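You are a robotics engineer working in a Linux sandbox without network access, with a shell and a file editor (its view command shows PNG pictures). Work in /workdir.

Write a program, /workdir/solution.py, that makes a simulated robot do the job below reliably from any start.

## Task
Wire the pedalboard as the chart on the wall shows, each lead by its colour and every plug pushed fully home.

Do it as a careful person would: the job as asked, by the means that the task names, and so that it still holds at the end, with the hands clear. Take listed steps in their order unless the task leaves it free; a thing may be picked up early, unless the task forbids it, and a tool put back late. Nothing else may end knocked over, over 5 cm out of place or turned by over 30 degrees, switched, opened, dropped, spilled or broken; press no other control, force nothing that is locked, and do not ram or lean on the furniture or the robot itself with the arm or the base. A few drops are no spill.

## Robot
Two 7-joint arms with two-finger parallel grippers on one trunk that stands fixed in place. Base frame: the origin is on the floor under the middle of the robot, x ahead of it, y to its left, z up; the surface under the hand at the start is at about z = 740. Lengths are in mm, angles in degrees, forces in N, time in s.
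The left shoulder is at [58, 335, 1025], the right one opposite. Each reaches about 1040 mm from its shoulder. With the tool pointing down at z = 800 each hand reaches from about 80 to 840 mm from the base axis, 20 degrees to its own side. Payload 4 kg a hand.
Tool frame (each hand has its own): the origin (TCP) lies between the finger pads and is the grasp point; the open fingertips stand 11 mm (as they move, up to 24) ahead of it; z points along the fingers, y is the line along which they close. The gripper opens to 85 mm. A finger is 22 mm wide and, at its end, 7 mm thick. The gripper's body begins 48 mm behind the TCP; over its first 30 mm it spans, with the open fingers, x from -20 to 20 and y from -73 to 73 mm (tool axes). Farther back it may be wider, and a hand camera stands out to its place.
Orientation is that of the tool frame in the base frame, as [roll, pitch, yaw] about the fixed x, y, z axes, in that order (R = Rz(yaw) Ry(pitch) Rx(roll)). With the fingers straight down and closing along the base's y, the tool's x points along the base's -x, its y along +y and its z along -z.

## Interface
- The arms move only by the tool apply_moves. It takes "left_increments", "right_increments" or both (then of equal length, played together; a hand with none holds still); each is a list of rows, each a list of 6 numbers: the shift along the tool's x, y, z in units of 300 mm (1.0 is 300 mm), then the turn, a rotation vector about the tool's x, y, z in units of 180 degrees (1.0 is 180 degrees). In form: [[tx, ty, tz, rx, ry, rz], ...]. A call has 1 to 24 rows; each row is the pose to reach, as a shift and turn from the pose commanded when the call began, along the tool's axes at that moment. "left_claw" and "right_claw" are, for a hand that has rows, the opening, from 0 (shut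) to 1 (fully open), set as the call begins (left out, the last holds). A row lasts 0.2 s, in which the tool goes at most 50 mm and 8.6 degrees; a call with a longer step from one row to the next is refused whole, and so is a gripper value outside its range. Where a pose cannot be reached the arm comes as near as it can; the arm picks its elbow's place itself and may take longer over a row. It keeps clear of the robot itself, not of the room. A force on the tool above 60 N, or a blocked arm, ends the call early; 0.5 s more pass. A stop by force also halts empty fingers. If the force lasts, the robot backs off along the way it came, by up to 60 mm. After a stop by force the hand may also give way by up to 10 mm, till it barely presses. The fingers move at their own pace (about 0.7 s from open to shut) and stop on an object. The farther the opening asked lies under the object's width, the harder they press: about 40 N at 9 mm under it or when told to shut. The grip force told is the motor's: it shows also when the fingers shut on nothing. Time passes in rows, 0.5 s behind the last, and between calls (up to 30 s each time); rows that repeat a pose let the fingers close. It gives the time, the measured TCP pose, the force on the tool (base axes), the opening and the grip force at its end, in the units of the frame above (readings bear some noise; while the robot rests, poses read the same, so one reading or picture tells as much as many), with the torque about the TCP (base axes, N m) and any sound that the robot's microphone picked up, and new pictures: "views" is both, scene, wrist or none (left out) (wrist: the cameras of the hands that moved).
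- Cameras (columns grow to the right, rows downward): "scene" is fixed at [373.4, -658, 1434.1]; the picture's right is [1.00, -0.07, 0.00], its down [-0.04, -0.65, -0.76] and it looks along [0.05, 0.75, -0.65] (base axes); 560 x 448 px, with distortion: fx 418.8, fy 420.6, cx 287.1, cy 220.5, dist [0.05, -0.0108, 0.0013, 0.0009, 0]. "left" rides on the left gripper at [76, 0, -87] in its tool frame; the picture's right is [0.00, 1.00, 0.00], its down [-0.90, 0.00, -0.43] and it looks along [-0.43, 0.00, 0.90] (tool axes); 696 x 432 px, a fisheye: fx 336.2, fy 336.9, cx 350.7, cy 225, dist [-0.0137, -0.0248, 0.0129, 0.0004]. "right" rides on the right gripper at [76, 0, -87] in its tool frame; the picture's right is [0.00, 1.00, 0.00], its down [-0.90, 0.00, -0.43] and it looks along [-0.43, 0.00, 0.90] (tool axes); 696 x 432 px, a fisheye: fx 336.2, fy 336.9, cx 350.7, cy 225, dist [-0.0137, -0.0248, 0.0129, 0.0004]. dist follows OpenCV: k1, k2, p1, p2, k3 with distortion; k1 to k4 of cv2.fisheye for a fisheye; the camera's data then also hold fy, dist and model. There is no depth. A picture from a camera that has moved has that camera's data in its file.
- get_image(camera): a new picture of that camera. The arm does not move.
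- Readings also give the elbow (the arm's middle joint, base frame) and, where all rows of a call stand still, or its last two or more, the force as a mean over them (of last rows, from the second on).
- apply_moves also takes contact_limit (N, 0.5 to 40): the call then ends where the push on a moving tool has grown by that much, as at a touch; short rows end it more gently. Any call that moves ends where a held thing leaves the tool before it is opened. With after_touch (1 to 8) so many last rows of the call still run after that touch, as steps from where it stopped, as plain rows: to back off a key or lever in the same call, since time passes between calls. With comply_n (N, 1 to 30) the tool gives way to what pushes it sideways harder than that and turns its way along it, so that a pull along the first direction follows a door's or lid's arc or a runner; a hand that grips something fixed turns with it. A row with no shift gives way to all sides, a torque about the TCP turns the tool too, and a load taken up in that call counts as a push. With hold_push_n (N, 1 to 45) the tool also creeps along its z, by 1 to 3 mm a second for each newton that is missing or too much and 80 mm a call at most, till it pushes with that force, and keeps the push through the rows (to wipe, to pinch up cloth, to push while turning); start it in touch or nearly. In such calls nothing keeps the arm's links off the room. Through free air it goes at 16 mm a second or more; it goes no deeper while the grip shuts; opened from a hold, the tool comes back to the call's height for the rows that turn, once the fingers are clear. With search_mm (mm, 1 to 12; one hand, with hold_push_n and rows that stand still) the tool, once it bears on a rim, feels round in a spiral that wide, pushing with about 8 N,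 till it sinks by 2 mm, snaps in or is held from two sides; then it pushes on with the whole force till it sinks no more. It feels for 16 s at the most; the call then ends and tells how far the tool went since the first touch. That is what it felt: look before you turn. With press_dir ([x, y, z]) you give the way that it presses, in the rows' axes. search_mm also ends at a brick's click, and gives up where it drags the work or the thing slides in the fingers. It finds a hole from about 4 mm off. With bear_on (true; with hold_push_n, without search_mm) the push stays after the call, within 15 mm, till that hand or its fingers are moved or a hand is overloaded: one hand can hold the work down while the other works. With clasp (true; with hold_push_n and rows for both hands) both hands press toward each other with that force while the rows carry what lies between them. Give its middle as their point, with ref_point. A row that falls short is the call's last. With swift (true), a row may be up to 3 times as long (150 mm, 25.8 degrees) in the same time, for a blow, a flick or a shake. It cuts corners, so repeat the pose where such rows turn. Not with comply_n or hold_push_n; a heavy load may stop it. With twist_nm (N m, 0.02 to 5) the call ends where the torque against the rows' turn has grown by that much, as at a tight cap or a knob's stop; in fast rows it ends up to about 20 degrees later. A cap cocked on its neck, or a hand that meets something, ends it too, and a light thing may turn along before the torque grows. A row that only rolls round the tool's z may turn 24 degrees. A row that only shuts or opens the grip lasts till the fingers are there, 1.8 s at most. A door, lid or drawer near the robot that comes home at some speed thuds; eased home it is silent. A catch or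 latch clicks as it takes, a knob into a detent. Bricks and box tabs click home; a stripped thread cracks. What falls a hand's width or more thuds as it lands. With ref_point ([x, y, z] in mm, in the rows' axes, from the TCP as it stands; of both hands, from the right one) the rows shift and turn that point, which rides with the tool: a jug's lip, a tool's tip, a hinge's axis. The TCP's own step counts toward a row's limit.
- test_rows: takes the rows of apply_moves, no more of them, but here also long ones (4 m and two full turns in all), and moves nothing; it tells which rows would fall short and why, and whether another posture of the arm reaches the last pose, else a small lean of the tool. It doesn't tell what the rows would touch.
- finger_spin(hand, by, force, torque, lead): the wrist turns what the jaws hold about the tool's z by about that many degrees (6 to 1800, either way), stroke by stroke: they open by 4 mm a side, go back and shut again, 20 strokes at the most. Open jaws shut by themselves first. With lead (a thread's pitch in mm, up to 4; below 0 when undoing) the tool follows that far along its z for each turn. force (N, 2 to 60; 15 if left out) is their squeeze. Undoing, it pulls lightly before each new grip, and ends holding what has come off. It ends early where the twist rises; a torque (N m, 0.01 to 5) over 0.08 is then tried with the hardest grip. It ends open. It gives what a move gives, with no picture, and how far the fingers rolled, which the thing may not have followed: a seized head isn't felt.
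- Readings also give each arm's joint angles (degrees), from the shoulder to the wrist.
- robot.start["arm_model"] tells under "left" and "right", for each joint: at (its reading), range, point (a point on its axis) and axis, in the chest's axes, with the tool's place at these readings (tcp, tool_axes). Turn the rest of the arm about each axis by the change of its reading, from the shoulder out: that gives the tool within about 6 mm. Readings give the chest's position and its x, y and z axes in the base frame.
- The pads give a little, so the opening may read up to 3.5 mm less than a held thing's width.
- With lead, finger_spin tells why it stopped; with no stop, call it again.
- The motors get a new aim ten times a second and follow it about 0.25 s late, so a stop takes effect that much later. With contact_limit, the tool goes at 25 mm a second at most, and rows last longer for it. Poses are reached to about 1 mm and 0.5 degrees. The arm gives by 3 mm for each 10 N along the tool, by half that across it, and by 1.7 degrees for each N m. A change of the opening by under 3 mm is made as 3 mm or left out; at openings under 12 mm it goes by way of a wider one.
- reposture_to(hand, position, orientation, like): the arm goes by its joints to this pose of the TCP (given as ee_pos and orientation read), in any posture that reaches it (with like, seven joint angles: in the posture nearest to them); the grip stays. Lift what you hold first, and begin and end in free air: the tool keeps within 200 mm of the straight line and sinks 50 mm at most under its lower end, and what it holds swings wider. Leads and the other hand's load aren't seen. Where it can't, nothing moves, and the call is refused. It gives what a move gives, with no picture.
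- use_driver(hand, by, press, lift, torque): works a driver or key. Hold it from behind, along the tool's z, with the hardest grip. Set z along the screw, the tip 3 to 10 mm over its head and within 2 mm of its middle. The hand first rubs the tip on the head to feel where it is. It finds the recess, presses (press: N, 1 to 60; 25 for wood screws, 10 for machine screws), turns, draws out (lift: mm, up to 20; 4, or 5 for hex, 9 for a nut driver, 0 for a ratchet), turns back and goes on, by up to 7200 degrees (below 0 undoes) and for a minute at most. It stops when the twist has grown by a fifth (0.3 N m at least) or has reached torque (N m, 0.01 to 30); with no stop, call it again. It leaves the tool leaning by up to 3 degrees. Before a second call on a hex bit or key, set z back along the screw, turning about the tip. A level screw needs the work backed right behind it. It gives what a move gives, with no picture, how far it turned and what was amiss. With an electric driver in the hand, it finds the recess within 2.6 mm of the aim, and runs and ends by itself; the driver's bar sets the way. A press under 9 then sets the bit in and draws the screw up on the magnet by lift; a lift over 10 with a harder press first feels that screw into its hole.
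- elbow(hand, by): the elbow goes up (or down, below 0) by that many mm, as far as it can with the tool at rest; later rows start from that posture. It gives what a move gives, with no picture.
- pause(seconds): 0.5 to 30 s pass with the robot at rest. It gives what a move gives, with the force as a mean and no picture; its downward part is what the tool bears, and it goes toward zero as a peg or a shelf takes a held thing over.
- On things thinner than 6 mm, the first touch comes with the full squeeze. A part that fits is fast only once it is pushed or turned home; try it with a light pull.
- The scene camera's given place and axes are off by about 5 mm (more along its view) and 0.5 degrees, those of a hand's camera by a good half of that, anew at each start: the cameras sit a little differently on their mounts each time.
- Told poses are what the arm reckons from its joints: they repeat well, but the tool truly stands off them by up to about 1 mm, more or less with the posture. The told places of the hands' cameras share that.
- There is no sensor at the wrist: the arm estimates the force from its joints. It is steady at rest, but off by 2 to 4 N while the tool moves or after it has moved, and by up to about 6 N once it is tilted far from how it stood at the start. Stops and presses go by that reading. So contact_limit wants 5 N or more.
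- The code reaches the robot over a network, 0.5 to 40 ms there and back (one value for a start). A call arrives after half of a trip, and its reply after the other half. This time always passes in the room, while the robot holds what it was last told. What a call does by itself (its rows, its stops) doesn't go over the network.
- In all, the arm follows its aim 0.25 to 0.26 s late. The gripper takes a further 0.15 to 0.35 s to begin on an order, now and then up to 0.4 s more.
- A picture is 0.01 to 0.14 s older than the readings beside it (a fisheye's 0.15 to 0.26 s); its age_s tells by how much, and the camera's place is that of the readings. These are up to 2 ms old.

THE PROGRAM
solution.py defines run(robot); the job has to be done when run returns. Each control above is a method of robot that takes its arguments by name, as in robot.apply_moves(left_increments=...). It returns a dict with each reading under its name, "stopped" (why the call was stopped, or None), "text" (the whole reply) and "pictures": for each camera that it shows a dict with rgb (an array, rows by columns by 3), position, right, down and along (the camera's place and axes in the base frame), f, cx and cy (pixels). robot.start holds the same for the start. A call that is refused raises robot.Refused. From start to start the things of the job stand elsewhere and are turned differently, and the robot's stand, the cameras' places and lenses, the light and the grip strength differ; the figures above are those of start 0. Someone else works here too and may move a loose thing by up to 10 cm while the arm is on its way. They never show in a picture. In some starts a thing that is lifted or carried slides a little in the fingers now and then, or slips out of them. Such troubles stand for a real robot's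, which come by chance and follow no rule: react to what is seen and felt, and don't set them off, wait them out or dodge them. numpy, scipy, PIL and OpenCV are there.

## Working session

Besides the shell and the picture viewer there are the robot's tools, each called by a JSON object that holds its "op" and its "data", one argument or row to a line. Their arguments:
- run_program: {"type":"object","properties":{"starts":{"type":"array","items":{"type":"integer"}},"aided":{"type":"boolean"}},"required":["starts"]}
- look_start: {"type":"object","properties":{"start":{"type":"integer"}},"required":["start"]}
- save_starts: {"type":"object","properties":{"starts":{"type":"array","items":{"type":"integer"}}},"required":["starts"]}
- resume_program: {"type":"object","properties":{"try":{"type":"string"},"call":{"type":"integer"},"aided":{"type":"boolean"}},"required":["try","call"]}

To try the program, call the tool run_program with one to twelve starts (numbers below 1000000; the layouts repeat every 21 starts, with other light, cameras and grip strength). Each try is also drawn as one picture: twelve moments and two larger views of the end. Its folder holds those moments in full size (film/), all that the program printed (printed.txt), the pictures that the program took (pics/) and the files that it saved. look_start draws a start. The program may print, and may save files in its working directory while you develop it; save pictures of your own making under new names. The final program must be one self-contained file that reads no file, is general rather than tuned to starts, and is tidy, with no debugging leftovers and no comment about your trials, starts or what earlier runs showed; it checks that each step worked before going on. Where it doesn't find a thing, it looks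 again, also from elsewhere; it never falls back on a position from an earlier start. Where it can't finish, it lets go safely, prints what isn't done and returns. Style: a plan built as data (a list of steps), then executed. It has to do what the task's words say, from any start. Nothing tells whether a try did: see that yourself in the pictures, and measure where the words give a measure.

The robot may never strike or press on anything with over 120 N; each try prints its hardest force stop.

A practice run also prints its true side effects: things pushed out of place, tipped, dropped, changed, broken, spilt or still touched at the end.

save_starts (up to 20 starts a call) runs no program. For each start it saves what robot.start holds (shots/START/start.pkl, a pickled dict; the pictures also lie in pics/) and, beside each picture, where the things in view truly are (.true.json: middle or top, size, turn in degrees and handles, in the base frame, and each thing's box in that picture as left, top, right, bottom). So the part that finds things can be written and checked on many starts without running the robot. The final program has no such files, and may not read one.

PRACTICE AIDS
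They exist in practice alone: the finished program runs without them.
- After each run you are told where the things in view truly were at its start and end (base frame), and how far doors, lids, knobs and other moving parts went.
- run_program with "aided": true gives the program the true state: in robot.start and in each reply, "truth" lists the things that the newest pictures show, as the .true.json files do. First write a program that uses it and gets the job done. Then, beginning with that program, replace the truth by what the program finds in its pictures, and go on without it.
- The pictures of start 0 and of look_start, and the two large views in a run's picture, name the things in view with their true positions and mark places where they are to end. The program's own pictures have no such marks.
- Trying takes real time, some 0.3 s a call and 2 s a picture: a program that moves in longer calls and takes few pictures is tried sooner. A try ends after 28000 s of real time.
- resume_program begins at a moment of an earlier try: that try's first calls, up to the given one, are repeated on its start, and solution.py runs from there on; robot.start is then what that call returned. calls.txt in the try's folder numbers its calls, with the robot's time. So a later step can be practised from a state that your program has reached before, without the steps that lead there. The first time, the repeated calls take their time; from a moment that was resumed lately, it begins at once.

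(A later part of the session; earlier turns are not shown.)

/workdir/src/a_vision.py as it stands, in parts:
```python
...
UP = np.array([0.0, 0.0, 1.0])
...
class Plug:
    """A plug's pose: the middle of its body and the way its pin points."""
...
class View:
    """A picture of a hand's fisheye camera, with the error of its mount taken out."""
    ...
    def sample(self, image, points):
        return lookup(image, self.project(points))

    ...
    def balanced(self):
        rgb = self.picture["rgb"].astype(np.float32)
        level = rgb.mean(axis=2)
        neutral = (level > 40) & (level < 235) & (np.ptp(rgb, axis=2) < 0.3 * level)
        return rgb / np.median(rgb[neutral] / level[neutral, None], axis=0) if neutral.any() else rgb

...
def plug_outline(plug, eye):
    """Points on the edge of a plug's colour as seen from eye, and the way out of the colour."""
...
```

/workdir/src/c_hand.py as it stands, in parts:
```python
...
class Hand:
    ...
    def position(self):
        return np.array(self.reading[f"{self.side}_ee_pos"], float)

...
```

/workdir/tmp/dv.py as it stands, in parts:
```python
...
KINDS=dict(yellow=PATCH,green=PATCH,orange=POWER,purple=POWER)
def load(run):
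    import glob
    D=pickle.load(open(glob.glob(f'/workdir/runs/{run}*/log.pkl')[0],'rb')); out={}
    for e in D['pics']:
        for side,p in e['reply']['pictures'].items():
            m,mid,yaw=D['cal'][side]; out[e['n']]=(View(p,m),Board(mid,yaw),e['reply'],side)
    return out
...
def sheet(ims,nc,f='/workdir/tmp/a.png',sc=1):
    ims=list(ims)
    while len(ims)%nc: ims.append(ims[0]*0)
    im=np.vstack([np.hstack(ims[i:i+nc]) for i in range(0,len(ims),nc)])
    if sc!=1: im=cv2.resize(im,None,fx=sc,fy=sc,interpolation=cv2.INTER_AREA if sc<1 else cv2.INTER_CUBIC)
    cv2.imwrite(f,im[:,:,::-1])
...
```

```bash
cd /workdir && cat src/c_hand.py src/z_dev.py
```

```text
# ---------------------------------------------------------------- the hands

class Setback(Exception):
    """A step didn't work out; it may be tried again."""


@dataclass(frozen=True)
class Pose:
    position: np.ndarray
    yaw: float = 0.0
    tilt: float = 0.0
    roll: float = 0.0

    @property
    def axes(self):
        return tool_axes(self.yaw, self.tilt, self.roll)

    def shifted(self, by):
        return replace(self, position=self.position + by)

    def at_height(self, z):
        return self.shifted((z - self.position[2]) * UP)


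class Hand:
    """One arm with its gripper and camera, and the board's place as this arm reckons it."""
    OPEN = 85.0

    def __init__(self, robot, side):
        self.robot, self.side, self.reading = robot, side, robot.start
        self.sign = 1 if side == "left" else -1
        self.shoulder = np.add(robot.start["chest position"], robot.start["arm_model"][side]["point"][1])
        self.mount, self.board = np.zeros(6), None
        self.commanded = self.position, self.axes
        self.aim = Pose(self.position, float(yaw_of(-self.axes[:, 0])))
        self.parked = False

    @property
    def position(self):
        return np.array(self.reading[f"{self.side}_ee_pos"], float)

    @property
    def axes(self):
        return Rotation.from_euler("xyz", self.reading[f"{self.side}_orientation"], degrees=True).as_matrix()

    @property
    def force(self):
        return np.array(self.reading[f"{self.side}_ft_force"], float)

    @property
    def width(self):
        return self.reading[f"{self.side}_grip_width"]

    def stretch(self, point):
        """How far from the shoulder the wrist is when the fingers point down at this point."""
        return np.linalg.norm(point + 310 * UP - self.shoulder)

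    def reachable_yaw(self, yaw):
        """The same yaw, counted so that the wrist turns outward to it."""
        return self.sign * ((self.sign * yaw + 50) % 360 - 50)

    def move(self, *poses, stride=45.0, rest=0, opening=None, look=False, **options):
        """Go through the poses in straight lines. Tells whether the last was reached without a stop."""
        path, (position, axes) = [], self.commanded
        for pose in poses or [self.aim]:
            turn = Rotation.from_matrix(axes.T @ pose.axes).as_rotvec()
            rows = int(np.ceil(max(np.linalg.norm(pose.position - position) / stride,
                                   np.degrees(np.linalg.norm(turn)) / 8, 1)))
            path += [(position + part * (pose.position - position),
                      axes @ Rotation.from_rotvec(part * turn).as_matrix())
                     for part in np.arange(1, rows + 1) / rows]
            position, axes, self.aim = pose.position, pose.axes, pose
        path += path[-1:] * (rest + 2 * look)
        if opening is not None:
            options[f"{self.side}_claw"] = opening / self.OPEN
        self.parked = False
        while path:
            chunk, path = path[:20], path[20:]
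            origin, frame = self.commanded
            options[f"{self.side}_increments"] = [
                np.r_[(position - origin) @ frame / 300,
                      Rotation.from_matrix(frame.T @ axes).as_rotvec() / np.pi].tolist()
                for position, axes in chunk]
            self.reading = self.robot.apply_moves(views="wrist" if look and not path else "none", **options)
            self.commanded = chunk[-1]
            if self.reading["stopped"] or "commanded pose is now" in self.reading["text"]:
                self.commanded = self.position, self.axes
                turned = wrap(yaw_of(-self.axes[:, 0]) - self.aim.yaw)
                self.aim = replace(self.aim, position=self.position, yaw=self.aim.yaw + turned)
                return False
        return True

    def go(self, *poses, **options):
        """A move through free air, which has to arrive."""
        goal = poses[-1] if poses else self.aim
        if not self.move(*poses, **options) or np.linalg.norm(self.position - goal.position) > 8:
            raise Setback(f"the {self.side} hand did not get through: {self.reading['stopped']}")

    def travel(self, pose, height=125.0, **options):
        """Rise to this height over the table, go across, and come down to the pose."""
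        start, level = self.aim, self.board.table + height
        above = pose.at_height(max(level, pose.position[2]))
        raised = start.at_height(max(level, start.position[2]))
        halfway = Pose((raised.position + above.position) / 2, (start.yaw + pose.yaw) / 2,
                       (start.tilt + pose.tilt) / 2, (start.roll + pose.roll) / 2)
        self.go(raised, halfway, above, pose, **options)

    def view(self, board=None):
        """The picture of the last move that looked, placed by another hand's reckoning of the board if given."""
        shift = 0.0 if board is None else board.middle - self.board.middle
        return View(self.reading["pictures"][self.side], self.mount, shift)

    def hides(self, points, eye):
        """Which points between the fingers a finger hides from an eye beside them."""
        points, eye = (points - self.position) @ self.axes, (eye - self.position) @ self.axes
        if abs(eye[1]) < 40:
            return np.zeros(points.shape[:-1], bool)
        crossings = [points + (eye - points) * ((np.sign(eye[1]) * out - points[..., 1:2]) / (eye - points)[..., 1:2])
                     for out in (self.width / 2, self.width / 2 + 13)]
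        return np.any([(np.abs(each[..., 0]) < 12.5) & (each[..., 2] < FINGERTIP) for each in crossings], axis=0)

    def look_from(self, front, left, height, yaw=0.0, tilt=0.0):
        self.travel(Pose(self.board.at(front, left, height), self.board.yaw + yaw, tilt),
                    height=min(height, 125.0) if self.aim.position[2] < self.board.table + 125 else 125.0,
                    opening=self.OPEN, look=True)
        return self.view()

    def park(self):
        if not self.parked:
            self.travel(Pose(np.array([400.0, 420.0 * self.sign, TABLE_Z + 260])), height=260)
            self.parked = True


import pickle as _pk, time as _tm
np.set_printoptions(suppress=True, precision=1, linewidth=200)
_log = open("log.txt", "w"); _state = {"n": 0, "t": 0, "pics": []}
def trace(*a):
    if a[0] == "SETBACK": _state["bad"] = _state.get("bad", 0) + 1
    if a[0] == "STEP" and (_state.get("bad", 0) >= 5 or _state["t"] > 750): raise SystemError("dev abort")
    print(f"[{_state['n']} {_state['t']:.0f}s]", *[round(float(x), 2) if isinstance(x, (float, np.floating)) else x for x in a], file=_log, flush=True)
class _Spy:
    def __init__(s, r): s.r = r; s.start = r.start; s.Refused = r.Refused
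    def __getattr__(s, name):
        def call(**k):
            o = getattr(s.r, name)(**k); _state["n"] += 1; _state["t"] = o.get("time", _state["t"])
            if o.get("stopped") or (o.get("heard") and o.get("heard") != "snap"): trace("  !!", o.get("stopped"), o.get("heard"))
            if "short" in o["text"] or "reach" in o["text"]: trace("  ??", o["text"][:400])
            if o.get("pictures"):
                _state["pics"].append(dict(n=_state["n"], reply=o))
                if o.get("truth"):
                    side = list(o["pictures"])[0]; p = np.array(o[side + "_ee_pos"])
                    T = o["truth"]; T = T["things"] if isinstance(T, dict) else T
                    for t in T:
                        if "plug" in t["name"] and np.linalg.norm(np.array(t["centre"]) - p) < 35:
                            trace("   truth", t["name"][:6], np.array(t["centre"]) - p, wrap(t["yaw"] + 90, 180), t["tilt"])
            return o
        return call
_run = run
_Job = Job
class Job(_Job):
    def __init__(s, r): super().__init__(r); _state["job"] = s
def run(robot):
    t = _tm.time()
    try: _run(_Spy(robot))
    except SystemError as e: print(e)
    finally:
        j = _state["job"]
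        cal = {h.side: (h.mount, h.board and h.board.middle, h.board and h.board.yaw) for h in j.hands}
        trace("END real", _tm.time() - t, cal)
        _pk.dump(dict(pics=_state["pics"], cal=cal), open("log.pkl", "wb"))
```

```bash
cd /workdir && cat src/d_job.py
```

```text
# ---------------------------------------------------------------- the job

# In front of the jacks, to the left, over the table, yaw and tilt.
CALIBRATION_POSES = ((120, 0, 160, 0, 45), (70, 70, 130, 0, 30), (70, -70, 130, 0, 30),
                     (70, 0, 110, 35, 20), (70, 0, 110, -35, 20), (110, 0, 90, 0, 25),
                     (60, 60, 90, 0, 10), (60, -60, 90, 0, 0), (100, 0, 210, 0, 0))
STANDOFF = 26.0         # from the pin's tip to the jack, for the last look
HOME_GAP = -1.0         # from the body of a seated plug to the pedal
CLEAR_AREA = 14.0       # mm² of clutter that the fingers put up with
FORCE_LIMIT = 34.0
SAG, PITCH_GIVE = 0.05, 0.06    # mm and degrees that the hand gives for each newton of push


@dataclass(frozen=True)
class Hold:
    """How a plug sits between the fingers: its middle ahead of the TCP and under it, and its pin's rise."""
    plug: Plug
    ahead: float
    under: float
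    pitch: float = 0.0

    def pose_for(self, plug):
        """The hand's pose that puts the held plug level in this one's place."""
        pose = Pose(plug.middle, plug.yaw, -self.pitch)
        return pose.shifted(pose.axes @ [self.ahead, 0, -self.under])

    def plug_in(self, hand):
        return self.plug.posed(hand.position + hand.axes @ [-self.ahead, 0, self.under],
                               hand.axes @ -heading(0, self.pitch))

    def seen_as(self, plug, hand):
        middle, axis = (plug.middle - hand.position) @ hand.axes, plug.axis @ hand.axes
        return Hold(plug, -middle[0], middle[2], np.degrees(np.arcsin(-axis[2])))


class Job:
    def __init__(self, robot):
        self.robot = robot
        self.hands = [Hand(robot, "left"), Hand(robot, "right")]
        self.hand = None
        self.wiring, self.kinds = {}, {}
        self.last_seen = {}     # colour: its loose plugs
        self.approached = set()
        self.seated = set()
        self.blocked = []       # points where the fingers met something on the way down
        self.spare_spot = None  # where to lay down what the hand holds

    def use(self, hand):
        for other in self.hands:
            if other is not hand:
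                other.park()
        self.hand = hand
        return hand

    def hand_for(self, *points):
        return self.use(min(self.hands, key=lambda hand: max(map(hand.stretch, points)) - 25 * (hand is self.hand)))

    @property
    def board(self):
        return (self.hand or self.hands[0]).board

    # Getting to know the scene.

    def locate_board(self):
        views = [View(self.robot.start["pictures"][hand.side]) for hand in self.hands]
        board = find_board(views)
        for hand, ahead in zip(self.hands * 2, (430, 430, 550, 550)):
            if board is None:
                hand.go(Pose(np.array([ahead, 200.0 * hand.sign, TABLE_Z + 330])), look=True)
                views.append(hand.view())
                board = find_board(views[2:])
        if board is None:
            raise Setback("the pedalboard is not in sight")
        for hand in self.hands:
            hand.board = board

    def calibrate(self, hand):
        self.use(hand)
        middle = np.clip(70 * hand.sign - hand.board.middle[1], -110, 110)
        views = [hand.look_from(front, middle + left, *rest) for front, left, *rest in CALIBRATION_POSES]
        pictures = [view.picture for view in views]
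        result = calibrate(pictures, hand.board)
        if result is None:
            hand.board = find_board(views) or hand.board
            result = calibrate(pictures, hand.board)
        if result is None:
            raise Setback("the jacks don't show clearly")
        hand.mount, hand.board = result

    def read_chart(self):
        hand = self.hand_for(self.board.middle)
        for front, height, tilt in ((30, 280, 75), (110, 270, 80), (0, 250, 85)):
            self.wiring = read_chart(hand.look_from(front, 0, height, tilt=tilt), hand.board)
            if self.wiring:
                self.kinds = {colour: jacks[0].takes for colour, jacks in self.wiring.items()}
                return
        raise Setback("the chart can't be read")

    def note(self, view):
        table = TableMap(view, self.board, self.kinds)
        for colour, plugs in table.plugs.items():
            del plugs[max(self.loose(colour), 1):]
            if sum(plug.likeness > PLAIN for plug in plugs) >= max(self.loose(colour), 1):
                self.last_seen[colour] = plugs
        return table

    def loose(self, colour):
        return len(set(self.wiring[colour]) - self.seated)

    def survey(self, left, front=110, height=170):
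        left = np.clip(left, -230, 230)
        hand = self.hand_for(self.board.at(front, left, height))
        return self.note(hand.look_from(front, left, height, tilt=-10))

    def find_leads(self):
        for left in (-130, 150):
            self.survey(left)

    def find_plug(self, colour, jack):
        """The loose plug that is to go into the jack, and the map that shows it."""
        known = [self.board.left_of(plug.middle) for plug in self.last_seen.get(colour, [])]
        first = np.mean(known or [jack.offset])
        side = jack.offset - np.mean([each.offset for each in self.wiring[colour]])
        best = None
        places = ((first,), (first + 70, 170), (first - 70, 70), (-190, 140, 230), (0, 140, 230), (190, 140, 230))
        for looks, place in enumerate(places):
            table = self.survey(*place)
            plain = [plug for plug in table.plugs[colour] if plug.likeness > PLAIN]
            if len(plain) >= self.loose(colour) or plain and looks:
                return max(plain, key=lambda plug: side * self.board.left_of(plug.tail)), table
            for plug in table.plugs[colour]:
                if best is None or plug.likeness > best[0].likeness:
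                    best = plug, table
            if best and looks >= 2:
                return best
        raise Setback(f"no loose {colour} plug is in sight")

    def look_closely(self, plug):
        """Hover over a plug, following it if it has moved. Gives it anew, with the map around it."""
        hand = self.hand
        for _ in range(3):
            hand.travel(Pose(plug.grip, self.grip_yaw(plug.yaw)).at_height(hand.board.table + 88),
                        opening=hand.OPEN, look=True)
            table = self.note(hand.view())
            if not table.plugs[plug.colour]:
                break
            expected = plug
            plug = min(table.plugs[plug.colour], key=lambda each: np.linalg.norm(each.middle - expected.middle))
            if np.linalg.norm(plug.middle - expected.middle) < 15 and abs(wrap(plug.yaw - expected.yaw)) < 20:
                return plug, table
        raise Setback(f"the {plug.colour} plug is no longer where it was seen")

    # Taking and laying down.

    def grip_yaw(self, yaw):
        """The tool's yaw for gripping across this direction: along it if the wrist allows, else against it."""
        yaw = self.hand.reachable_yaw(yaw)
        return yaw if abs(yaw) <= 130 else yaw - 180 * self.hand.sign

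    def hindrances(self, plug, table, handles):
        """How much is in the gripper's way at each handle: on the table, at the board, in the jacks."""
        board, extra = self.board, []
        seated = np.array([board.at(front, jack.offset) for jack in self.seated for front in range(0, 56, 5)])
        for handle in handles:
            cos, sin = np.abs(heading(handle.yaw - board.yaw)[:2])
            near_board = board.front_of(handle.point) < max(23 * cos + 55 * sin, 12 + 11 * cos + 21 * sin)
            offsets = seated.reshape(-1, 3) - handle.point
            under_plug = np.any((np.abs(offsets @ heading(handle.yaw)) < 24)
                                & (np.abs(offsets @ heading(handle.yaw + 90)) < 42))
            met = sum(np.linalg.norm((point - handle.point)[:2]) < 12 for point in self.blocked)
            extra.append(500 * (near_board or under_plug) + 150 * met)
        return table.crowding(plug, handles) + extra

    def take(self, handle):
        """Lower the fingers to the table around a handle and shut them. Gives how far above it they stopped."""
        hand = self.hand
        down = Pose(handle.point, self.grip_yaw(handle.yaw)).at_height(hand.board.table + FINGERTIP)
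        hand.go(down.at_height(hand.position[2] + 10), opening=handle.opening, rest=2)
        hand.move(down.shifted(-1.2 * UP), stride=5, rest=1, contact_limit=9)
        short = hand.position[2] - down.position[2]
        if short > 2.2:
            self.blocked.append(handle.point)
        if short > 8:
            raise Setback("the fingers met something on the way down")
        hand.move(down.shifted((short + (1 if short > 2.2 else 0.2)) * UP), opening=0, rest=4)
        if hand.width < 0.6:
            raise Setback("the fingers shut on nothing")
        return short

    def lay_down(self, pose, height):
        """Carry what is held to a pose at the table, release it and rise."""
        hand = self.hand
        hand.travel(pose.shifted(14 * UP), height=height, stride=25)
        hand.move(pose.shifted(0.5 * UP), stride=5, contact_limit=9)
        self.release()

    def release(self):
        hand = self.hand
        self.spare_spot = None
        hand.move(opening=min(max(hand.width + 8, 14), hand.OPEN), rest=3)
        hand.go(hand.aim.at_height(max(hand.position[2], hand.board.table + 100)), stride=20)

    def draw_back(self, plug, distance):
        """Just clear of the table, draw the plug back along itself, and out from the board."""
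        hand, board = self.hand, self.board
        lifted = hand.aim.shifted(7 * UP)
        way = -plug.axis * max(min(distance, 250 - board.front_of(plug.tail)), 0) * (plug.axis @ board.inward > 0)
        nearest = min(board.front_of(end + way) for end in (plug.tip, plug.tail))
        hand.go(lifted, lifted.shifted(way - max(50 - nearest, 0) * board.inward), stride=15)

    def clear_away(self, plug, handle, spot):
        """With the lead held by a handle, bring the plug out of the clutter and lay it on a free spot."""
        hand = self.hand
        turn = -hand.reachable_yaw(plug.yaw - spot.yaw) if abs(wrap(hand.aim.yaw - handle.yaw)) < 90 \
            else wrap(spot.yaw - plug.yaw)
        turn = hand.sign * np.clip(hand.sign * (hand.aim.yaw + turn), -45, 180) - hand.aim.yaw
        arm = Rotation.from_euler("z", turn, degrees=True).apply(handle.point - plug.middle)
        goal = Pose(spot.middle + arm, hand.aim.yaw + turn).at_height(hand.board.table + FINGERTIP)
        self.draw_back(plug, 20 if handle.width > CABLE_WIDTH else 55)
        self.lay_down(goal, height=60)

    def pick_up(self, colour, jack):
        """Take the plug for a jack by its body, first laying it clear if it can't be taken well."""
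        for _ in range(4):
            plug, survey = self.find_plug(colour, jack)
            hand = self.hand_for(plug.middle, self.board.at(60, jack.offset))
            plug, table = self.look_closely(plug)
            body = Handle(plug.grip, plug.yaw, 2 * plug.kind.radius)
            handles = [body] + table.cable_handles(plug)
            hindrances = self.hindrances(plug, table, handles)
            direct = hindrances[0] < CLEAR_AREA and abs(hand.reachable_yaw(plug.yaw)) <= 130
            handle = body if direct else handles[np.argmin(hindrances + np.arange(len(handles)) - 30 * (np.arange(len(handles)) == 0))]
            spot = survey.free_spot(plug, jack, self.mate_of(plug, jack, survey))
            trace("handles", hindrances.round(), "direct", direct, "plug", plug.middle, plug.yaw, "spot", spot.middle)
            short = self.take(handle)
            trace("took", short, hand.width)
            if direct and short < 2.2 and abs(hand.width - body.width + 0.3) < 1.0:
                hold = Hold(plug, (plug.middle - hand.position) @ plug.axis,
                            FINGERTIP - plug.kind.radius + max(short - 1.2, 0))
                self.spare_spot = hold.pose_for(spot)
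                self.draw_back(plug, (plug.kind.pin + 10) * table.pin_is_crossed(plug))
                return hold
            self.clear_away(plug, handle, spot)
        raise Setback(f"the {colour} plug can't be laid clear")

    def mate_of(self, plug, jack, table):
        """Where the other end of a plug's lead is."""
        other = next(each for each in self.wiring[plug.colour] if each is not jack)
        loose = [each.middle for each in table.plugs[plug.colour] if np.linalg.norm(each.middle - plug.middle) > 10]
        return loose[0] if loose and other not in self.seated else self.board.at(40, other.offset)

    # Plugging in.

    def side_view(self, jack):
        """The other hand looks across at the plug that is held before a jack. None if it can't get there."""
        helper = next(hand for hand in self.hands if hand is not self.hand)
        front = self.board.front_of(self.hand.position)
        pose = Pose(helper.board.at(front - 76, jack.offset + 105 * helper.sign, 115), self.board.yaw,
                    roll=-48 * helper.sign)
        try:
            helper.travel(pose, height=150 if helper.parked else 115, opening=14, look=True)
        except Setback as trouble:
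            trace("no side view", trouble, helper.position - pose.position)
            return None
        return helper.view(self.board)

    def line_up(self, hold, jack):
        """Bring the plug before its jack and see how it sits now. Gives the hold and the jack's place."""
        hand, board = self.hand, self.board
        before = hold.pose_for(plug_at(board, hold.plug.colour, jack, jack.takes.pin + STANDOFF))
        if np.linalg.norm(hand.position - before.position) > 70:
            hand.travel(before, height=82, stride=22, look=True)
        else:
            hand.go(before, stride=10, look=True)
        if hand.width < 2 * jack.takes.radius - 2:
            raise Setback("the plug slipped out of the fingers")
        own, beside = hand.view(), self.side_view(jack)
        expected = hold.plug_in(hand)
        if beside is None:
            seen, confirmed = fit_plug([own], expected, np.array([3, 1, 0.1, 0.3, 0.1]))
        else:
            guess = search_plug([own, beside], expected, hand.hides)
            seen, confirmed = fit_plug([own, beside], guess, np.array([3, 1, 3, 0.3, 8]), (3, 2), hand.hides)
        new = hold.seen_as(seen, hand)
        hole = find_jacks(own, board, 4, [jack]).get(jack)
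        aside = 0.0 if hole is None else board.left_of(hole) - board.left_of(seen.middle)
        trace("lineup", np.array([hold.ahead, hold.under, hold.pitch]), "->", np.array([new.ahead, new.under, new.pitch]),
              "q", confirmed, "aside", aside, "centre", (seen.tip + seen.tail) / 2 - hand.position,
              "hole", None if hole is None else hole - board.at(0, jack.offset))
        if confirmed < 0.3 or abs(new.pitch) > 20 or new.under > FINGERTIP - 3:
            raise Setback("the plug sits badly in the fingers")
        return new, np.clip(aside, -2.5, 2.5) * board.left

    def push(self, home, gap, kind):
        """Push the plug along the jack, from this gap on, till it bears hard. Tells whether it is home."""
        hand, inward = self.hand, self.board.inward
        idle = hand.force @ inward
        aim, force, snapped, seated = gap, 0.0, False, False
        while force < FORCE_LIMIT and aim > -24 and not seated:
            aim -= 12 if aim > kind.pin else 4
            pose = replace(home.shifted(SAG * force * UP - aim * inward), tilt=home.tilt + PITCH_GIVE * force)
            if not hand.move(pose, stride=2.5, rest=1):
                break
            before, gap = gap, (home.position - hand.position) @ inward
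            force = max(idle - hand.force @ inward, 0)
            snapped |= "snap" in str(hand.reading.get("heard"))
            trace("  push", round(aim, 1), "gap", round(gap, 1), "F", round(force, 1), hand.reading.get("heard") or "",
                  (hand.position - home.position)[1:])
            if force > 16 and gap > kind.catch:
                break
            seated = before - gap < 0.7 and (force > 15 if snapped else force > 24 and abs(gap - HOME_GAP) < 1)
        hand.move(home.shifted(-(gap + 0.5) * inward), stride=5)
        return seated or snapped

    def insert(self, hold, jack):
        hand, board, pin = self.hand, self.board, jack.takes.pin
        for left, up in ((0, 0), (0, 1.8), (0, -1.8), (1.8, 0), (-1.8, 0)):
            hold, aside = self.line_up(hold, jack)
            home = hold.pose_for(plug_at(board, hold.plug.colour, jack))
            home = home.shifted(aside + left * board.left + (up + 0.5) * UP)
            hand.go(home.shifted(-(pin + 15) * board.inward), home.shifted(-(pin + 4) * board.inward),
                    stride=8, rest=1)
            self.approached.add(jack)
            if self.push(home, pin + 4, jack.takes):
                return self.release()
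        raise Setback(f"the plug does not go into {jack.name}")

    def look_at_jacks(self, left):
        hand = self.hand_for(self.board.at(25, left, 105))
        return hand.look_from(25, left, 105)

    def gap_in(self, view, colour, jack):
        """How far the plug in a jack stands out from home; None if there is none."""
        plug = find_in_jack(view, self.board, colour, jack)
        gap = None if plug is None else self.board.front_of(plug.middle) - jack.takes.body / 2 - HOME_GAP
        trace("gap", jack.name, gap)
        if gap is not None and gap < 2:
            self.seated.add(jack)
        else:
            self.seated.discard(jack)
        return gap

    def push_home(self, colour, jack, gap):
        """Take a plug that sticks part way in its jack, and push it in."""
        hand, board, kind = self.hand, self.board, jack.takes
        hold = Hold(plug_at(board, colour, jack), kind.grip - kind.body / 2, FINGERTIP - kind.radius)
        home = hold.pose_for(hold.plug)
        around = home.shifted(-(gap + HOME_GAP) * board.inward)
        hand.travel(around.shifted(25 * UP), opening=2 * kind.radius + 8)
        if not hand.move(around, stride=5, contact_limit=9):
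            raise Setback("the fingers met something on the way down")
        hand.move(opening=0, rest=4)
        if hand.width > kind.radius:
            self.push(home, gap + HOME_GAP, kind)
        self.release()

    def plug_in(self, colour, jack):
        gap = self.gap_in(self.look_at_jacks(jack.offset), colour, jack) if jack in self.approached else None
        if jack in self.seated:
            return
        if gap is None:
            self.insert(self.pick_up(colour, jack), jack)
        else:
            self.push_home(colour, jack, gap)
        self.blocked.clear()
        self.gap_in(self.look_at_jacks(jack.offset), colour, jack)
        if jack not in self.seated:
            raise Setback(f"the plug is not home in {jack.name}")

    def check_all(self):
        """Look over all jacks of the chart once more. Gives the steps that have to be done again."""
        unchecked = sorted(((colour, jack) for colour, jacks in self.wiring.items() for jack in jacks),
                           key=lambda end: -end[1].offset)
        ends = list(unchecked)
        while unchecked:
            group = [end for end in unchecked if unchecked[0][1].offset - end[1].offset < 160]
            view = self.look_at_jacks(np.mean([jack.offset for _, jack in group]))
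            for end in group:
                self.gap_in(view, *end)
            unchecked = unchecked[len(group):]
        return [self.plug_step(colour, jack) for colour, jack in ends if jack not in self.seated]

    def let_go(self):
        """After a setback: lay down what is held, open the fingers and rise."""
        hand, spot = self.hand, self.spare_spot
        if hand is None or hand.board is None or hand.position[2] > hand.board.table + 100 and spot is None:
            return
        try:
            if spot is not None and hand.width > CABLE_WIDTH:
                room = max(90 - self.board.front_of(hand.position), 0)
                hand.go(hand.aim.shifted(-room * self.board.inward), stride=10)
                self.lay_down(spot, height=82)
            else:
                self.release()
        except Setback:
            hand.move(opening=24, rest=3)
            hand.move(hand.aim.shifted(60 * UP), stride=15)
            self.spare_spot = None

    def withdraw(self):
        for hand in self.hands:
            if hand.board is not None:
                hand.park()

    # The plan.

    def plug_step(self, colour, jack):
        return Step(f"plug the {colour} lead into {jack.name}", self.plug_in, (colour, jack), tries=6)

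    def wiring_steps(self):
        """One step for each plug, in the order that leaves the fewest loose plugs under finished leads."""
        jacks = {colour: sorted(pair, key=lambda jack: jack.offset) for colour, pair in self.wiring.items()}
        lying = {colour: [self.board.left_of(plug.middle) for plug in self.last_seen.get(colour, [])]
                 for colour in jacks}

        def covered(order):
            pairs = [(jacks[done], later) for index, done in enumerate(order) for later in order[index + 1:]]
            under = sum(np.clip(min(left - pair[0].offset, pair[1].offset - left) + 25, 0, 30)
                        for pair, later in pairs for left in lying[later])
            return under + 12 * sum(pair[0].offset > jacks[later][0].offset for pair, later in pairs)

        steps = []
        for colour in min(permutations(jacks), key=covered):
            goes_left = np.mean([jack.offset for jack in jacks[colour]]) > np.mean(lying[colour] or [0])
            steps += [self.plug_step(colour, jack) for jack in jacks[colour][::-1 if goes_left else 1]]
        return steps


@dataclass(frozen=True)
class Step:
    text: str
    action: object
    arguments: tuple = ()
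    tries: int = 2


def execute(job, plan):
    """Do the steps in turn, each till it works or has had its tries. Gives those that didn't work."""
    undone = []
    for step in plan:
        for _ in range(step.tries):
            try:
                trace("STEP", step.text)
                step.action(*step.arguments)
                break
            except (Setback, job.robot.Refused) as trouble:
                print(f"{step.text}: {trouble}")
                trace("SETBACK", trouble)
                job.let_go()
        else:
            undone.append(step)
    return undone


def run(robot):
    job = Job(robot)
    undone = []
    preparation = [Step("find the pedalboard", job.locate_board),
                   *(Step(f"calibrate the {hand.side} camera", job.calibrate, (hand,)) for hand in job.hands),
                   Step("read the chart", job.read_chart),
                   Step("find the leads", job.find_leads)]
    for step in preparation:
        undone = undone or execute(job, [step])
    if not undone:
        undone = job.wiring_steps()
        for _ in range(3):
            execute(job, undone)
            undone = job.check_all()
            if not undone:
                break
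    execute(job, [Step("take the hands away", job.withdraw)])
    print("Not done: " + "; ".join(step.text for step in undone) if undone else "The pedalboard is wired.")
```

```bash
cd /workdir && ls shots | tr '\n' ' ' && python - <<'E'
import pickle,glob,numpy as np
np.set_printoptions(suppress=True,precision=0,linewidth=200)
for s in sorted(int(x.split('/')[1]) for x in glob.glob('shots/*/start.pkl')):
    d=pickle.load(open(f'shots/{s}/start.pkl','rb'))
    print(s,np.array(d['left_joint angles']),np.array(d['left_ee_pos']),np.array(d['right_joint angles']),np.array(d['right_ee_pos']),d['chest position'][2])
print(d['arm_model']['left']['range'],d['arm_model']['right']['range'])
print(d['arm_model']['left'])
E
ls runs; head -c 2500 runs/012_start3/log.txt
```

```text
0 1 10 100 101 102 103 104 105 106 107 108 109 11 110 111 112 113 114 115 116 117 118 119 12 13 14 15 16 17 18 19 2 20 3 4 5 6 7 8 9 0 [-24.  31. -41.  81.  20.  75. 162.] [ 540.  320. 1003.] [ -6.  20. -44.  87.  14.  79. 141.] [ 434. -154. 1052.] 1024.7
1 [-25.  33. -67.  81.  30.  85. 139.] [ 495.  226. 1048.] [-12.  33. -48.  84.  25.  74. 141.] [ 510. -189.  988.] 1024.9
2 [-10.  27. -41.  79.  17.  80. 149.] [ 504.  202. 1042.] [  3.  22. -36.  85.  13.  78. 140.] [ 442. -127. 1042.] 1024.7
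3 [  34.   28.   59.   83.  -24.   82. -155.] [ 517.  351. 1039.] [  9.  35. -30.  71.  17.  78. 142.] [ 534. -104. 1002.] 1024.6
4 [-33.  48. -77.  79.  47.  88. 139.] [550. 301. 991.] [-16.  29. -52.  80.  23.  81. 145.] [ 502. -208. 1040.] 1024.6
5 [  0.  17. -34.  84.  10.  82. 146.] [ 433.  156. 1074.] [-25.  33. -66.  83.  30.  83. 140.] [ 494. -227. 1036.] 1024.9
6 [ -1.  12. -29.  85.   6.  84. 152.] [ 420.  186. 1094.] [-29.  22. -71.  88.  21.  84. 137.] [ 416. -195. 1079.] 1024.8
7 [-29.  19. -49.  82.  14.  85. 160.] [ 462.  285. 1091.] [ -2.  20. -40.  81.  13.  84. 142.] [ 438. -141. 1082.] 1024.9
8 [-48.  31. -80.  92.  30.  83. 146.] [ 446.  312. 1046.] [ -8.  30. -45.  76.  21.  82. 144.] [ 514. -176. 1041.] 1024.9
9 [  3.  16. -29.  85.   8.  81. 147.] [ 433.  154. 1072.] [ -9.  33. -46.  83.  24.  74. 141.] [ 512. -180.  987.] 1024.8
10 [ -5.  15. -36.  86.   9.  82. 148.] [ 424.  178. 1080.] [-16.  30. -52.  82.  24.  79. 144.] [ 503. -207. 1026.] 1024.8
11 [  10.   23.   38.   91.  -15.   71. -149.] [484. 456. 997.] [ 38.  18.  -6.  89.   2.  73. 135.] [ 374.  -34. 1023.] 1024.8
12 [-31.  23. -57.  82.  19.  86. 154.] [ 470.  274. 1083.] [-14.  32. -52.  80.  25.  80. 142.] [ 507. -195. 1025.] 1024.9
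13 [ -8.  30. -43.  80.  20.  78. 145.] [ 512.  183. 1018.] [-20.  30. -54.  85.  24.  78. 145.] [ 495. -223. 1023.] 1024.6
14 [-33.  33. -68.  92.  31.  77. 141.] [ 478.  260. 1004.] [ -1.  19. -39.  81.  12.  84. 142.] [ 438. -140. 1083.] 1024.8
15 [  5.  16. -28.  81.   7.  85. 148.] [ 433.  154. 1093.] [ -6.  20. -44.  87.  14.  78. 141.] [ 434. -152. 1051.] 1024.8
16 [  2.  23. -39.  84.  14.  78. 138.] [ 444.  118. 1042.] [-37.  32. -77.  83.  31.  89. 142.] [ 471. -271. 1076.] 1024.8
17 [-26.  34. -69.  80.  31.  87. 139.] [ 494.  227. 1055.] [ -6.  32. -46.  76.  23.  81. 141.] [ 518. -162. 1027.] 1024.8
18 [  8.  23. -32.  83.  12.  77. 139.] [ 447.  106. 1035.] [-41.  35. -82.  87.  35.  88. 139.] [ 465. -282. 1054.] 1025.0
19 [-14.  25. -39.  91.  17.  70. 152.] [489. 237. 989.] [-11.  31. -48.  78.  23.  81. 143.] [ 511. -185. 1032.] 1024.9
20 [-25.  24. -52.  82.  19.  83. 153.] [ 480.  256. 1068.] [-13.  30. -47.  84.  22.  76. 145.] [ 503. -204. 1011.] 1024.7
100 [  8.  23. -34.  81.  13.  80. 138.] [ 448.  103. 1049.] [-34.  40. -63.  82.  35.  80. 150.] [ 539. -321.  990.] 1024.7
101 [-33.  48. -77.  80.  47.  88. 139.] [550. 301. 992.] [ -9.  18. -45.  84.  13.  83. 144.] [ 429. -166. 1083.] 1024.7
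102 [ -3.  33. -41.  79.  21.  76. 142.] [ 520.  156. 1000.] [  30.   39.   70.   81.  -37.   85. -142.] [ 548. -389. 1006.] 1024.8
103 [ -4.  17. -38.  82.  10.  85. 146.] [ 430.  162. 1091.] [-11.  32. -48.  81.  24.  78. 142.] [ 512. -183. 1012.] 1024.8
104 [ -6.  28. -40.  76.  18.  82. 147.] [ 511.  185. 1045.] [-15.  16. -48.  85.  11.  84. 147.] [ 420. -189. 1093.] 1024.9
105 [ -5.  28. -38.  78.  17.  80. 148.] [ 511.  183. 1034.] [-26.  32. -66.  82.  29.  84. 141.] [ 491. -233. 1048.] 1024.6
106 [-13.  22. -32.  93.  12.  69. 158.] [480. 256. 994.] [ -8.  18. -44.  85.  13.  82. 143.] [ 431. -160. 1070.] 1024.7
107 [-10.  19. -48.  86.  14.  81. 142.] [ 431.  162. 1069.] [-13.  32. -50.  84.  25.  75. 142.] [ 508. -194.  997.] 1024.9
108 [  25.   28.   57.   80.  -23.   84. -150.] [ 519.  405. 1051.] [ -4.  32. -40.  80.  21.  75. 143.] [ 518. -164.  996.] 1024.8
109 [-37.  28. -72.  81.  26.  90. 147.] [ 467.  278. 1094.] [  2.  21. -37.  84.  13.  79. 140.] [ 442. -128. 1049.] 1024.8
110 [-17.  30. -50.  86.  23.  76. 145.] [ 498.  217. 1010.] [-25.  33. -63.  86.  30.  79. 140.] [ 493. -229. 1013.] 1024.8
111 [-12.  33. -51.  81.  26.  78. 140.] [ 512.  182. 1005.] [-26.  32. -62.  87.  28.  78. 142.] [ 490. -237. 1015.] 1024.8
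112 [-39.  30. -70.  92.  29.  78. 145.] [ 464.  284. 1020.] [  4.  19. -34.  79.  11.  85. 143.] [ 440. -131. 1089.] 1024.7
113 [-36.  26. -66.  86.  24.  83. 150.] [ 466.  280. 1059.] [ 12.  35. -28.  69.  16.  80. 142.] [ 536.  -92. 1009.] 1024.6
114 [-36.  27. -84.  88.  27.  89. 132.] [ 409.  210. 1088.] [ -8.  18. -45.  83.  13.  84. 143.] [ 431. -160. 1083.] 1024.9
115 [-35.  25. -65.  84.  23.  85. 150.] [ 468.  277. 1075.] [ -7.  18. -45.  83.  13.  84. 143.] [ 431. -159. 1086.] 1024.8
116 [  10.   15.   31.   88.   -8.   79. -159.] [ 463.  423. 1062.] [ 40.  18.  -4.  84.   1.  79. 135.] [ 375.  -30. 1054.] 1024.8
117 [ -7.  28. -39.  78.  17.  80. 148.] [ 509.  190. 1037.] [ -1.  21. -42.  81.  14.  83. 140.] [ 440. -133. 1075.] 1024.9
118 [  4.  32. -33.  73.  17.  80. 144.] [ 527.  131. 1019.] [-30.  34. -68.  88.  31.  80. 140.] [ 485. -245. 1015.] 1024.9
119 [ -7.  23. -30.  85.  11.  76. 156.] [ 494.  227. 1027.] [-22.  35. -54.  80.  28.  79. 148.] [ 535. -257. 1004.] 1025.0
[[-175.0, 175.0], [-126.0, 126.0], [-175.0, 175.0], [2.0, 145.0], [-175.0, 175.0], [-117.0, 117.0], [-175.0, 175.0]] [[-175.0, 175.0], [-126.0, 126.0], [-175.0, 175.0], [2.0, 145.0], [-175.0, 175.0], [-117.0, 117.0], [-175.0, 175.0]]
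{'at': [-7.04, 22.75, -29.86, 84.77, 11.44, 75.55, 156.15], 'range': [[-175.0, 175.0], [-126.0, 126.0], [-175.0, 175.0], [2.0, 145.0], [-175.0, 175.0], [-117.0, 117.0], [-175.0, 175.0]], 'point': [[60.0, 330.0, -128.4], [59.3, 335.3, 0.0], [139.3, 351.6, 194.0], [217.8, 355.7, 389.3], [400.3, 268.6, 338.4], [494.1, 227.1, 311.9], [494.0, 226.8, 144.5]], 'axis': [[0.0, 0.0, -1.0], [-0.1225, 0.9925, 0.0], [0.3838, 0.0474, 0.9222], [0.3495, 0.9169, -0.1926], [0.8862, -0.3902, -0.2498], [0.4029, 0.9153, -0.0006], [-0.0005, -0.0004, -1.0]], 'slides': [False, False, False, False, False, False, False], 'tcp': [493.9, 226.8, 2.4], 'tool_axes': [[-1.0, -0.0016, 0.0005], [-0.0016, 1.0, -0.0004], [-0.0005, -0.0004, -1.0]]}
003_start0
004_start0
004_start5
004_start8
005_start0
006_start0
007_start0
008_start0
009_start0
011_start0
012_start0
012_start3
012_start5
[0 0s] STEP find the pedalboard
[0 0s] STEP calibrate the left camera
[5 14s]   ?? time: 14.0
left_ee_pos: [477.3, 27.0, 868.2]
left_orientation: [-179.9, 26.4, -166.9]
left_ft_force: [1.7, -1.4, 0.9]
left_wrist_torque: [0.09, 0.18, 0.17]
left_grip_width: 85.3
left_grasp_force: 0.0
left_joint angles: [88.9, 93.9, 120.9, 106.8, -86.9, 94.3, -175.4]
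left_elbow: [83.0, -89.0, 991.1]
left hand out of reach, approached as far as the arm can: row 4 (row 4: joint 7 at its end (1 is at 
[5 14s] SETBACK the left hand did not get through: None
[5 14s] STEP calibrate the left camera
[6 16s] SETBACK the left hand did not get through: None
[6 16s] STEP take the hands away
[7 19s] SETBACK the left hand did not get through: None
[7 19s] STEP take the hands away
[8 21s] SETBACK the left hand did not get through: None
[8 21s] END real 19.72 {'left': (array([0., 0., 0., 0., 0., 0.]), array([547. ,  62. , 783.5]), 0), 'right': (array([0., 0., 0., 0., 0., 0.]), array([547. ,  62. , 783.5]), 0)}
```

```bash
cd /workdir && python - <<'E'
import pickle,glob,numpy as np
d=pickle.load(open(f'shots/3/start.pkl','rb'))
print(d['arm_model']['right']); print(d['arm_model']['left'])
print(d.keys())
E
ls runs/012_start3; cut -c1-420 runs/012_start3/calls.txt | head -20; cat runs/012_start3/printed.txt | head
```

```text
{'at': [9.0, 34.61, -30.11, 71.32, 16.91, 78.27, 141.97], 'range': [[-175.0, 175.0], [-126.0, 126.0], [-175.0, 175.0], [2.0, 145.0], [-175.0, 175.0], [-117.0, 117.0], [-175.0, 175.0]], 'point': [[60.0, -330.0, -128.4], [60.8, -335.3, 0.0], [179.9, -322.9, 173.1], [294.4, -299.2, 348.1], [451.8, -168.4, 307.9], [533.4, -104.3, 286.5], [533.4, -104.0, 119.0]], 'axis': [[0.0, 0.0, 1.0], [-0.1565, 0.9877, 0.0], [-0.561, -0.0889, -0.823], [-0.5432, 0.7898, 0.285], [-0.7715, -0.6034, 0.2019], [-0.6161, 0.7877, 0.0002], [-0.0011, -0.0011, 1.0]], 'slides': [False, False, False, False, False, False, False], 'tcp': [533.6, -103.8, -23.0], 'tool_axes': [[-1.0, -0.0001, -0.0011], [-0.0001, 1.0, 0.0011], [0.0011, 0.0011, -1.0]]}
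{'at': [34.02, 28.17, 59.21, 83.04, -24.14, 82.31, -154.65], 'range': [[-175.0, 175.0], [-126.0, 126.0], [-175.0, 175.0], [2.0, 145.0], [-175.0, 175.0], [-117.0, 117.0], [-175.0, 175.0]], 'point': [[60.0, 330.0, -128.4], [63.0, 334.5, 0.0], [148.9, 284.2, 185.5], [233.4, 223.2, 368.4], [422.2, 306.2, 338.0], [517.2, 351.0, 324.0], [517.4, 350.9, 156.5]], 'axis': [[0.0, 0.0, -1.0], [0.5595, 0.8288, 0.0], [0.3912, -0.2641, 0.8816], [-0.3413, 0.848, 0.4055], [0.8958, 0.4241, -0.133], [-0.4279, 0.9038, 0.0001], [0.0007, 0.0004, -1.0]], 'slides': [False, False, False, False, False, False, False], 'tcp': [517.5, 350.9, 14.5], 'tool_axes': [[-1.0, 0.0003, -0.0007], [0.0003, 1.0, 0.0004], [0.0007, 0.0004, -1.0]]}
dict_keys(['stopped', 'text', 'time', 'left_ee_pos', 'left_orientation', 'left_ft_force', 'left_wrist_torque', 'left_grip_width', 'left_grasp_force', 'left_joint angles', 'left_elbow', 'right_ee_pos', 'right_orientation', 'right_ft_force', 'right_wrist_torque', 'right_grip_width', 'right_grasp_force', 'right_joint angles', 'right_elbow', 'chest position', 'chest axes', 'pictures', 'arm_model'])
calls.txt
film
film.png
log.pkl
log.txt
pics
printed.txt
solution.py
1 3.5 s apply_moves
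2 8.0 s apply_moves
3 10.2 s apply_moves
4 12.3 s apply_moves
5 14.0 s apply_moves
6 16.5 s apply_moves
7 19.4 s apply_moves
8 20.7 s apply_moves
calibrate the left camera: the left hand did not get through: None
calibrate the left camera: the left hand did not get through: None
take the hands away: the left hand did not get through: None
take the hands away: the left hand did not get through: None
Not done: calibrate the left camera
```

```bash
cd /workdir && cat tmp/dv.py; ls tmp; python tmp/dv.py 012_start0 | head -80 | cut -c1-150
```

```text
import pickle,json,time,sys
for f in 'a_vision','b_scene': exec(open(f'/workdir/src/{f}.py').read())
np.set_printoptions(suppress=True,precision=2,linewidth=200)
KINDS=dict(yellow=PATCH,green=PATCH,orange=POWER,purple=POWER)
def load(run):
    import glob
    D=pickle.load(open(glob.glob(f'/workdir/runs/{run}*/log.pkl')[0],'rb')); out={}
    for e in D['pics']:
        for side,p in e['reply']['pictures'].items():
            m,mid,yaw=D['cal'][side]; out[e['n']]=(View(p,m),Board(mid,yaw),e['reply'],side)
    return out
def overlay(v,b,n,det=True):
    im=np.ascontiguousarray((255*(v.picture['rgb']/255.)**.75).astype(np.uint8))
    if det:
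        t=TableMap(v,b,KINDS)
        for c,ps in t.plugs.items():
            for p in ps:
                a,z=v.project(np.array([p.tail,p.tip])).astype(int).tolist()
                cv2.circle(im,z,3,(255,0,0),1); cv2.circle(im,a,2,(0,255,255),1)
                for h in t.cable_handles(p): cv2.circle(im,v.project(h.point).astype(int).tolist(),1,(255,255,255),-1)
    im=np.ascontiguousarray(im[::-1,::-1]); cv2.putText(im,str(n),(5,22),0,.8,(255,255,0),2)
    return im
def sheet(ims,nc,f='/workdir/tmp/a.png',sc=1):
    ims=list(ims)
    while len(ims)%nc: ims.append(ims[0]*0)
    im=np.vstack([np.hstack(ims[i:i+nc]) for i in range(0,len(ims),nc)])
    if sc!=1: im=cv2.resize(im,None,fx=sc,fy=sc,interpolation=cv2.INTER_AREA if sc<1 else cv2.INTER_CUBIC)
    cv2.imwrite(f,im[:,:,::-1])
if __name__=='__main__':
    P=load(sys.argv[1]); ns=[int(a) for a in sys.argv[2:]]
    if not ns: print(list(P))
    else:
        ns=[max(k for k in P if k<=n) for n in ns]
        sheet([overlay(*P[n][:2],n) for n in ns],2 if len(ns)<=4 else 3,sc=1 if len(ns)<=4 else .75)
a.png
b.png
ba.py
base.py
cam.py
corr.pkl
dv.py
lib0.py
m1.py
mont.py
sheet.py
sheet0.png
sheet1.png
sheet2.png
t1.py
t2.py
t3.py
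t4.py
[2, 3, 4, 5, 6, 7, 8, 9, 10, 12, 13, 14, 15, 16, 17, 18, 19, 20, 21, 22, 24, 26, 28, 33, 34, 39, 40, 47, 49, 51, 56, 57, 73, 75, 76, 81, 82, 87, 88, 1
```

```bash
cd /workdir && grep -E "lineup|truth" runs/012_start0/log.txt | cut -c1-200 | head -50; cat tmp/t4.py
```

```text
[33 94s]    truth green  [ 11.3   0.9 -17.3] 0.0 90
[34 98s] lineup [ 2. 17.  0.] -> [ 1.5 19.  -3.7] q 0.38 aside 0.1 centre [ 10.6  -0.3 -19.5] hole [-0.  -0.   0.1]
[39 106s]    truth green  [ 12.2   1.  -16.5] 0.0 94
[40 107s] lineup [ 1.5 19.  -3.7] -> [ 1.2 18.7 -0.9] q 0.29 aside 0.12 centre [ 11.4  -0.3 -18.2] hole [-0.  -0.  -0.1]
[56 147s]    truth green  [ 10.9   1.1 -17.5] 0.0 90
[57 151s] lineup [ 1.9 17.   0. ] -> [ 1.4 19.6 -0.6] q 0.57 aside 0.38 centre [ 10.4  -0.6 -19.7] hole [-0.  -0.2  0. ]
[81 197s]    truth green  [ 11.2  -0.2 -16.9] -1.0 90
[82 201s] lineup [ 2.2 17.   0. ] -> [ 2.1 18.3 -2.7] q 0.48 aside 0.44 centre [ 11.2   0.  -18.7] hole [ 0.   0.1 -0.1]
[87 209s]    truth green  [ 11.4   0.4 -16.1] 1.0 93
[88 210s] lineup [ 2.1 18.3 -2.7] -> [ 1.6 17.8 -1.4] q 0.46 aside 0.19 centre [ 11.4   0.2 -17.5] hole [0.  0.4 0. ]
[111 250s]    truth purple [  2.3   0.2 -17.6] 0.0 90
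[112 253s] lineup [ 3.2 18.   0. ] -> [ 2.9 17.8 -2.3] q 0.63 aside 0.61 centre [  2.5  -0.5 -17.8] hole [ 0.   0.4 -0.3]
[130 287s]    truth purple [  2.3  -0.5 -18.6] 0.0 90
[131 290s] lineup [ 3.3 18.   0. ] -> [ 2.9 17.9 -1.4] q 0.74 aside 0.27 centre [  2.4  -0.5 -17.9] hole [-0.  -0.3  0.3]
[150 329s]    truth orange [  3.    0.4 -18.4] 0.0 90
[151 334s] lineup [ 3. 18.  0.] -> [ 3.  19.3 -0.8] q 0.83 aside 1.01 centre [  2.6  -0.6 -19.3] hole [ 0.   0.2 -0.1]
[169 366s]    truth orange [  2.    0.9 -18.3] 0.0 89
[170 369s] lineup [ 2.4 18.   0. ] -> [  1.   25.4 -19.7] q 0.77 aside 0.87 centre [  0.6  -0.7 -25.2] hole [ 0.   0.4 -0. ]
[183 394s]    truth orange [  2.3   0.7 -17.9] 1.0 87
[184 398s] lineup [ 2.8 18.   0. ] -> [ 2.1 18.4 -3.4] q 0.71 aside -0.05 centre [  1.6  -0.2 -18.4] hole [ 0.   0.1 -0.3]
[202 431s]    truth yellow [ 10.7   0.5 -17.4] 0.0 90
[203 434s] lineup [ 1.7 17.   0. ] -> [ 1.  18.4 -2.9] q 0.65 aside 0.92 centre [ 10.   -0.5 -18.9] hole [0.  0.  0.2]
[225 473s]    truth yellow [ 10.8   1.  -16.8] 0.0 90
[226 477s] lineup [ 1.8 17.   0. ] -> [ 1.5 18.1 -1.6] q 0.61 aside 0.61 centre [ 10.5  -0.5 -18.3] hole [0.  0.2 0.1]
exec(open('/workdir/tmp/dv.py').read().split("if __name__")[0])
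P=load('011'); ims=[]
for n,c in ((323,'yellow'),(357,'yellow'),(120,'green'),(287,'yellow'),(99,'orange'),(236,'purple')):
    v,b,rep,side=P[n]; t=TableMap(v,b,KINDS); tcp=np.array(rep[side+'_ee_pos'])
    p=min(t.plugs[c],key=lambda p:np.linalg.norm((p.middle-tcp)[:2]))
    pts=patch(p.grip,p.yaw,np.arange(-45,45,.5),np.arange(-40,40,.5)).reshape(160,180,3).transpose(1,0,2)[::-1,::-1]
    rgb=np.stack([v.sample(v.balanced[...,k],pts) for k in range(3)],-1)
    own=t.sample(t.shares[c],pts); cl=t.sample(t.clutter(p),pts); sat=v.sample(v.saturation,pts)
    print(n,'share',own[90,80:112:2].round(2),'sat',sat[90,80:112:2].round(2))
    ims.append(np.vstack([rgb,np.stack([cl,own,sat*0],-1)*255]).clip(0,255).astype(np.uint8))
sheet(ims,6,sc=1.5)
import cam
s=pickle.load(open('shots/0/start.pkl','rb')); c=cam.Cam(s['pictures']['right'])
for uv in ((222,225),(40,225)):
    r=c.ray(uv); print(c.p+r*(740-c.p[2])/r[2])
L=pickle.load(open('runs/003_start0/log.pkl','rb')); c=cam.Cam(L[9]['pic']); r=c.ray((695-617,431-150)); print(c.p+r*(-290-c.p[1])/r[1])
```

```bash
cd /workdir && cat > tmp/sv.py <<'E'
exec(open('/workdir/tmp/dv.py').read().split("if __name__")[0])
def truth_plug(rep,side):
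    T=rep['truth']; T=T['things'] if isinstance(T,dict) else T
    p=np.array(rep[side+'_ee_pos'])
    t=min([t for t in T if 'plug' in t['name']],key=lambda t:np.linalg.norm(np.array(t['centre'])-p))
    return t
if __name__=='__main__':
    P=load(sys.argv[1]); ims=[]
    for n in map(int,sys.argv[2:]):
        v,b,rep,side=P[n]; other='left' if side=='right' else 'right'
        ob=[x for x in P.values() if x[3]==other][0][1]
        v=View(v.picture,pickle.load(open(__import__('glob').glob(f'/workdir/runs/{sys.argv[1]}*/log.pkl')[0],'rb'))['cal'][side][0],ob.middle-b.middle)
        t=truth_plug(rep,other); col=t['name'].split()[0]; kind=KINDS[col]
        c=np.array(t['centre']); print(t)
        tcp=np.array(rep[other+'_ee_pos'])
        # plane x-z through plug
        xs=np.arange(-50,50,.125); zs=np.arange(20,-20,-.125)
        pts=c+xs[None,:,None]*np.array([1,0,0])+zs[:,None,None]*UP
        rgb=np.stack([v.sample(v.balanced[...,k],pts) for k in range(3)],-1)
        im=np.ascontiguousarray((255*(rgb.clip(0,255)/255)**.7).astype(np.uint8))
        mid=c-np.array([(kind.pin-kind.boot)/2,0,0])
        pl=Plug(col,kind,mid,np.array([1.,0,0]))
        o,_=plug_outline(pl,v.position)
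        d=o-v.position; o=v.position+d*((c[1]-v.position[1])/d[:,1:2])
        for q in o: cv2.circle(im,(int((q[0]-c[0]+50)*8),int((20-(q[2]-c[2]))*8)),1,(255,0,0),-1)
        cv2.putText(im,str(n),(5,22),0,.8,(255,255,0),2); ims.append(im)
    sheet(ims,2)
E
python tmp/sv.py 012_start0 34 57 82 112 170 203 2>&1 | cut -c1-250
```

```text
{'name': 'green patch plug', 'centre': [478.0, 40.0, 783.0], 'size': [14.0, 14.0, 70.0], 'yaw': -90.0, 'tilt': 90, 'foot_top_z': [775.0, 790.0]}
{'name': 'green patch plug', 'centre': [478.0, 40.0, 783.0], 'size': [14.0, 14.0, 70.0], 'yaw': -90.0, 'tilt': 90, 'foot_top_z': [776.0, 790.0]}
{'name': 'green patch plug', 'centre': [478.0, -126.0, 784.0], 'size': [14.0, 14.0, 70.0], 'yaw': -90.0, 'tilt': 90, 'foot_top_z': [775.0, 793.0]}
{'name': 'purple power plug', 'centre': [491.0, -75.0, 784.0], 'size': [12.0, 12.0, 44.0], 'yaw': -90.0, 'tilt': 90, 'foot_top_z': [778.0, 790.0]}
{'name': 'orange power plug', 'centre': [492.0, 73.0, 783.0], 'size': [12.0, 12.0, 44.0], 'yaw': -90.0, 'tilt': 89, 'foot_top_z': [776.0, 791.0]}
{'name': 'yellow patch plug', 'centre': [479.0, 106.0, 783.0], 'size': [14.0, 14.0, 70.0], 'yaw': -90.0, 'tilt': 90, 'foot_top_z': [775.0, 791.0]}
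```

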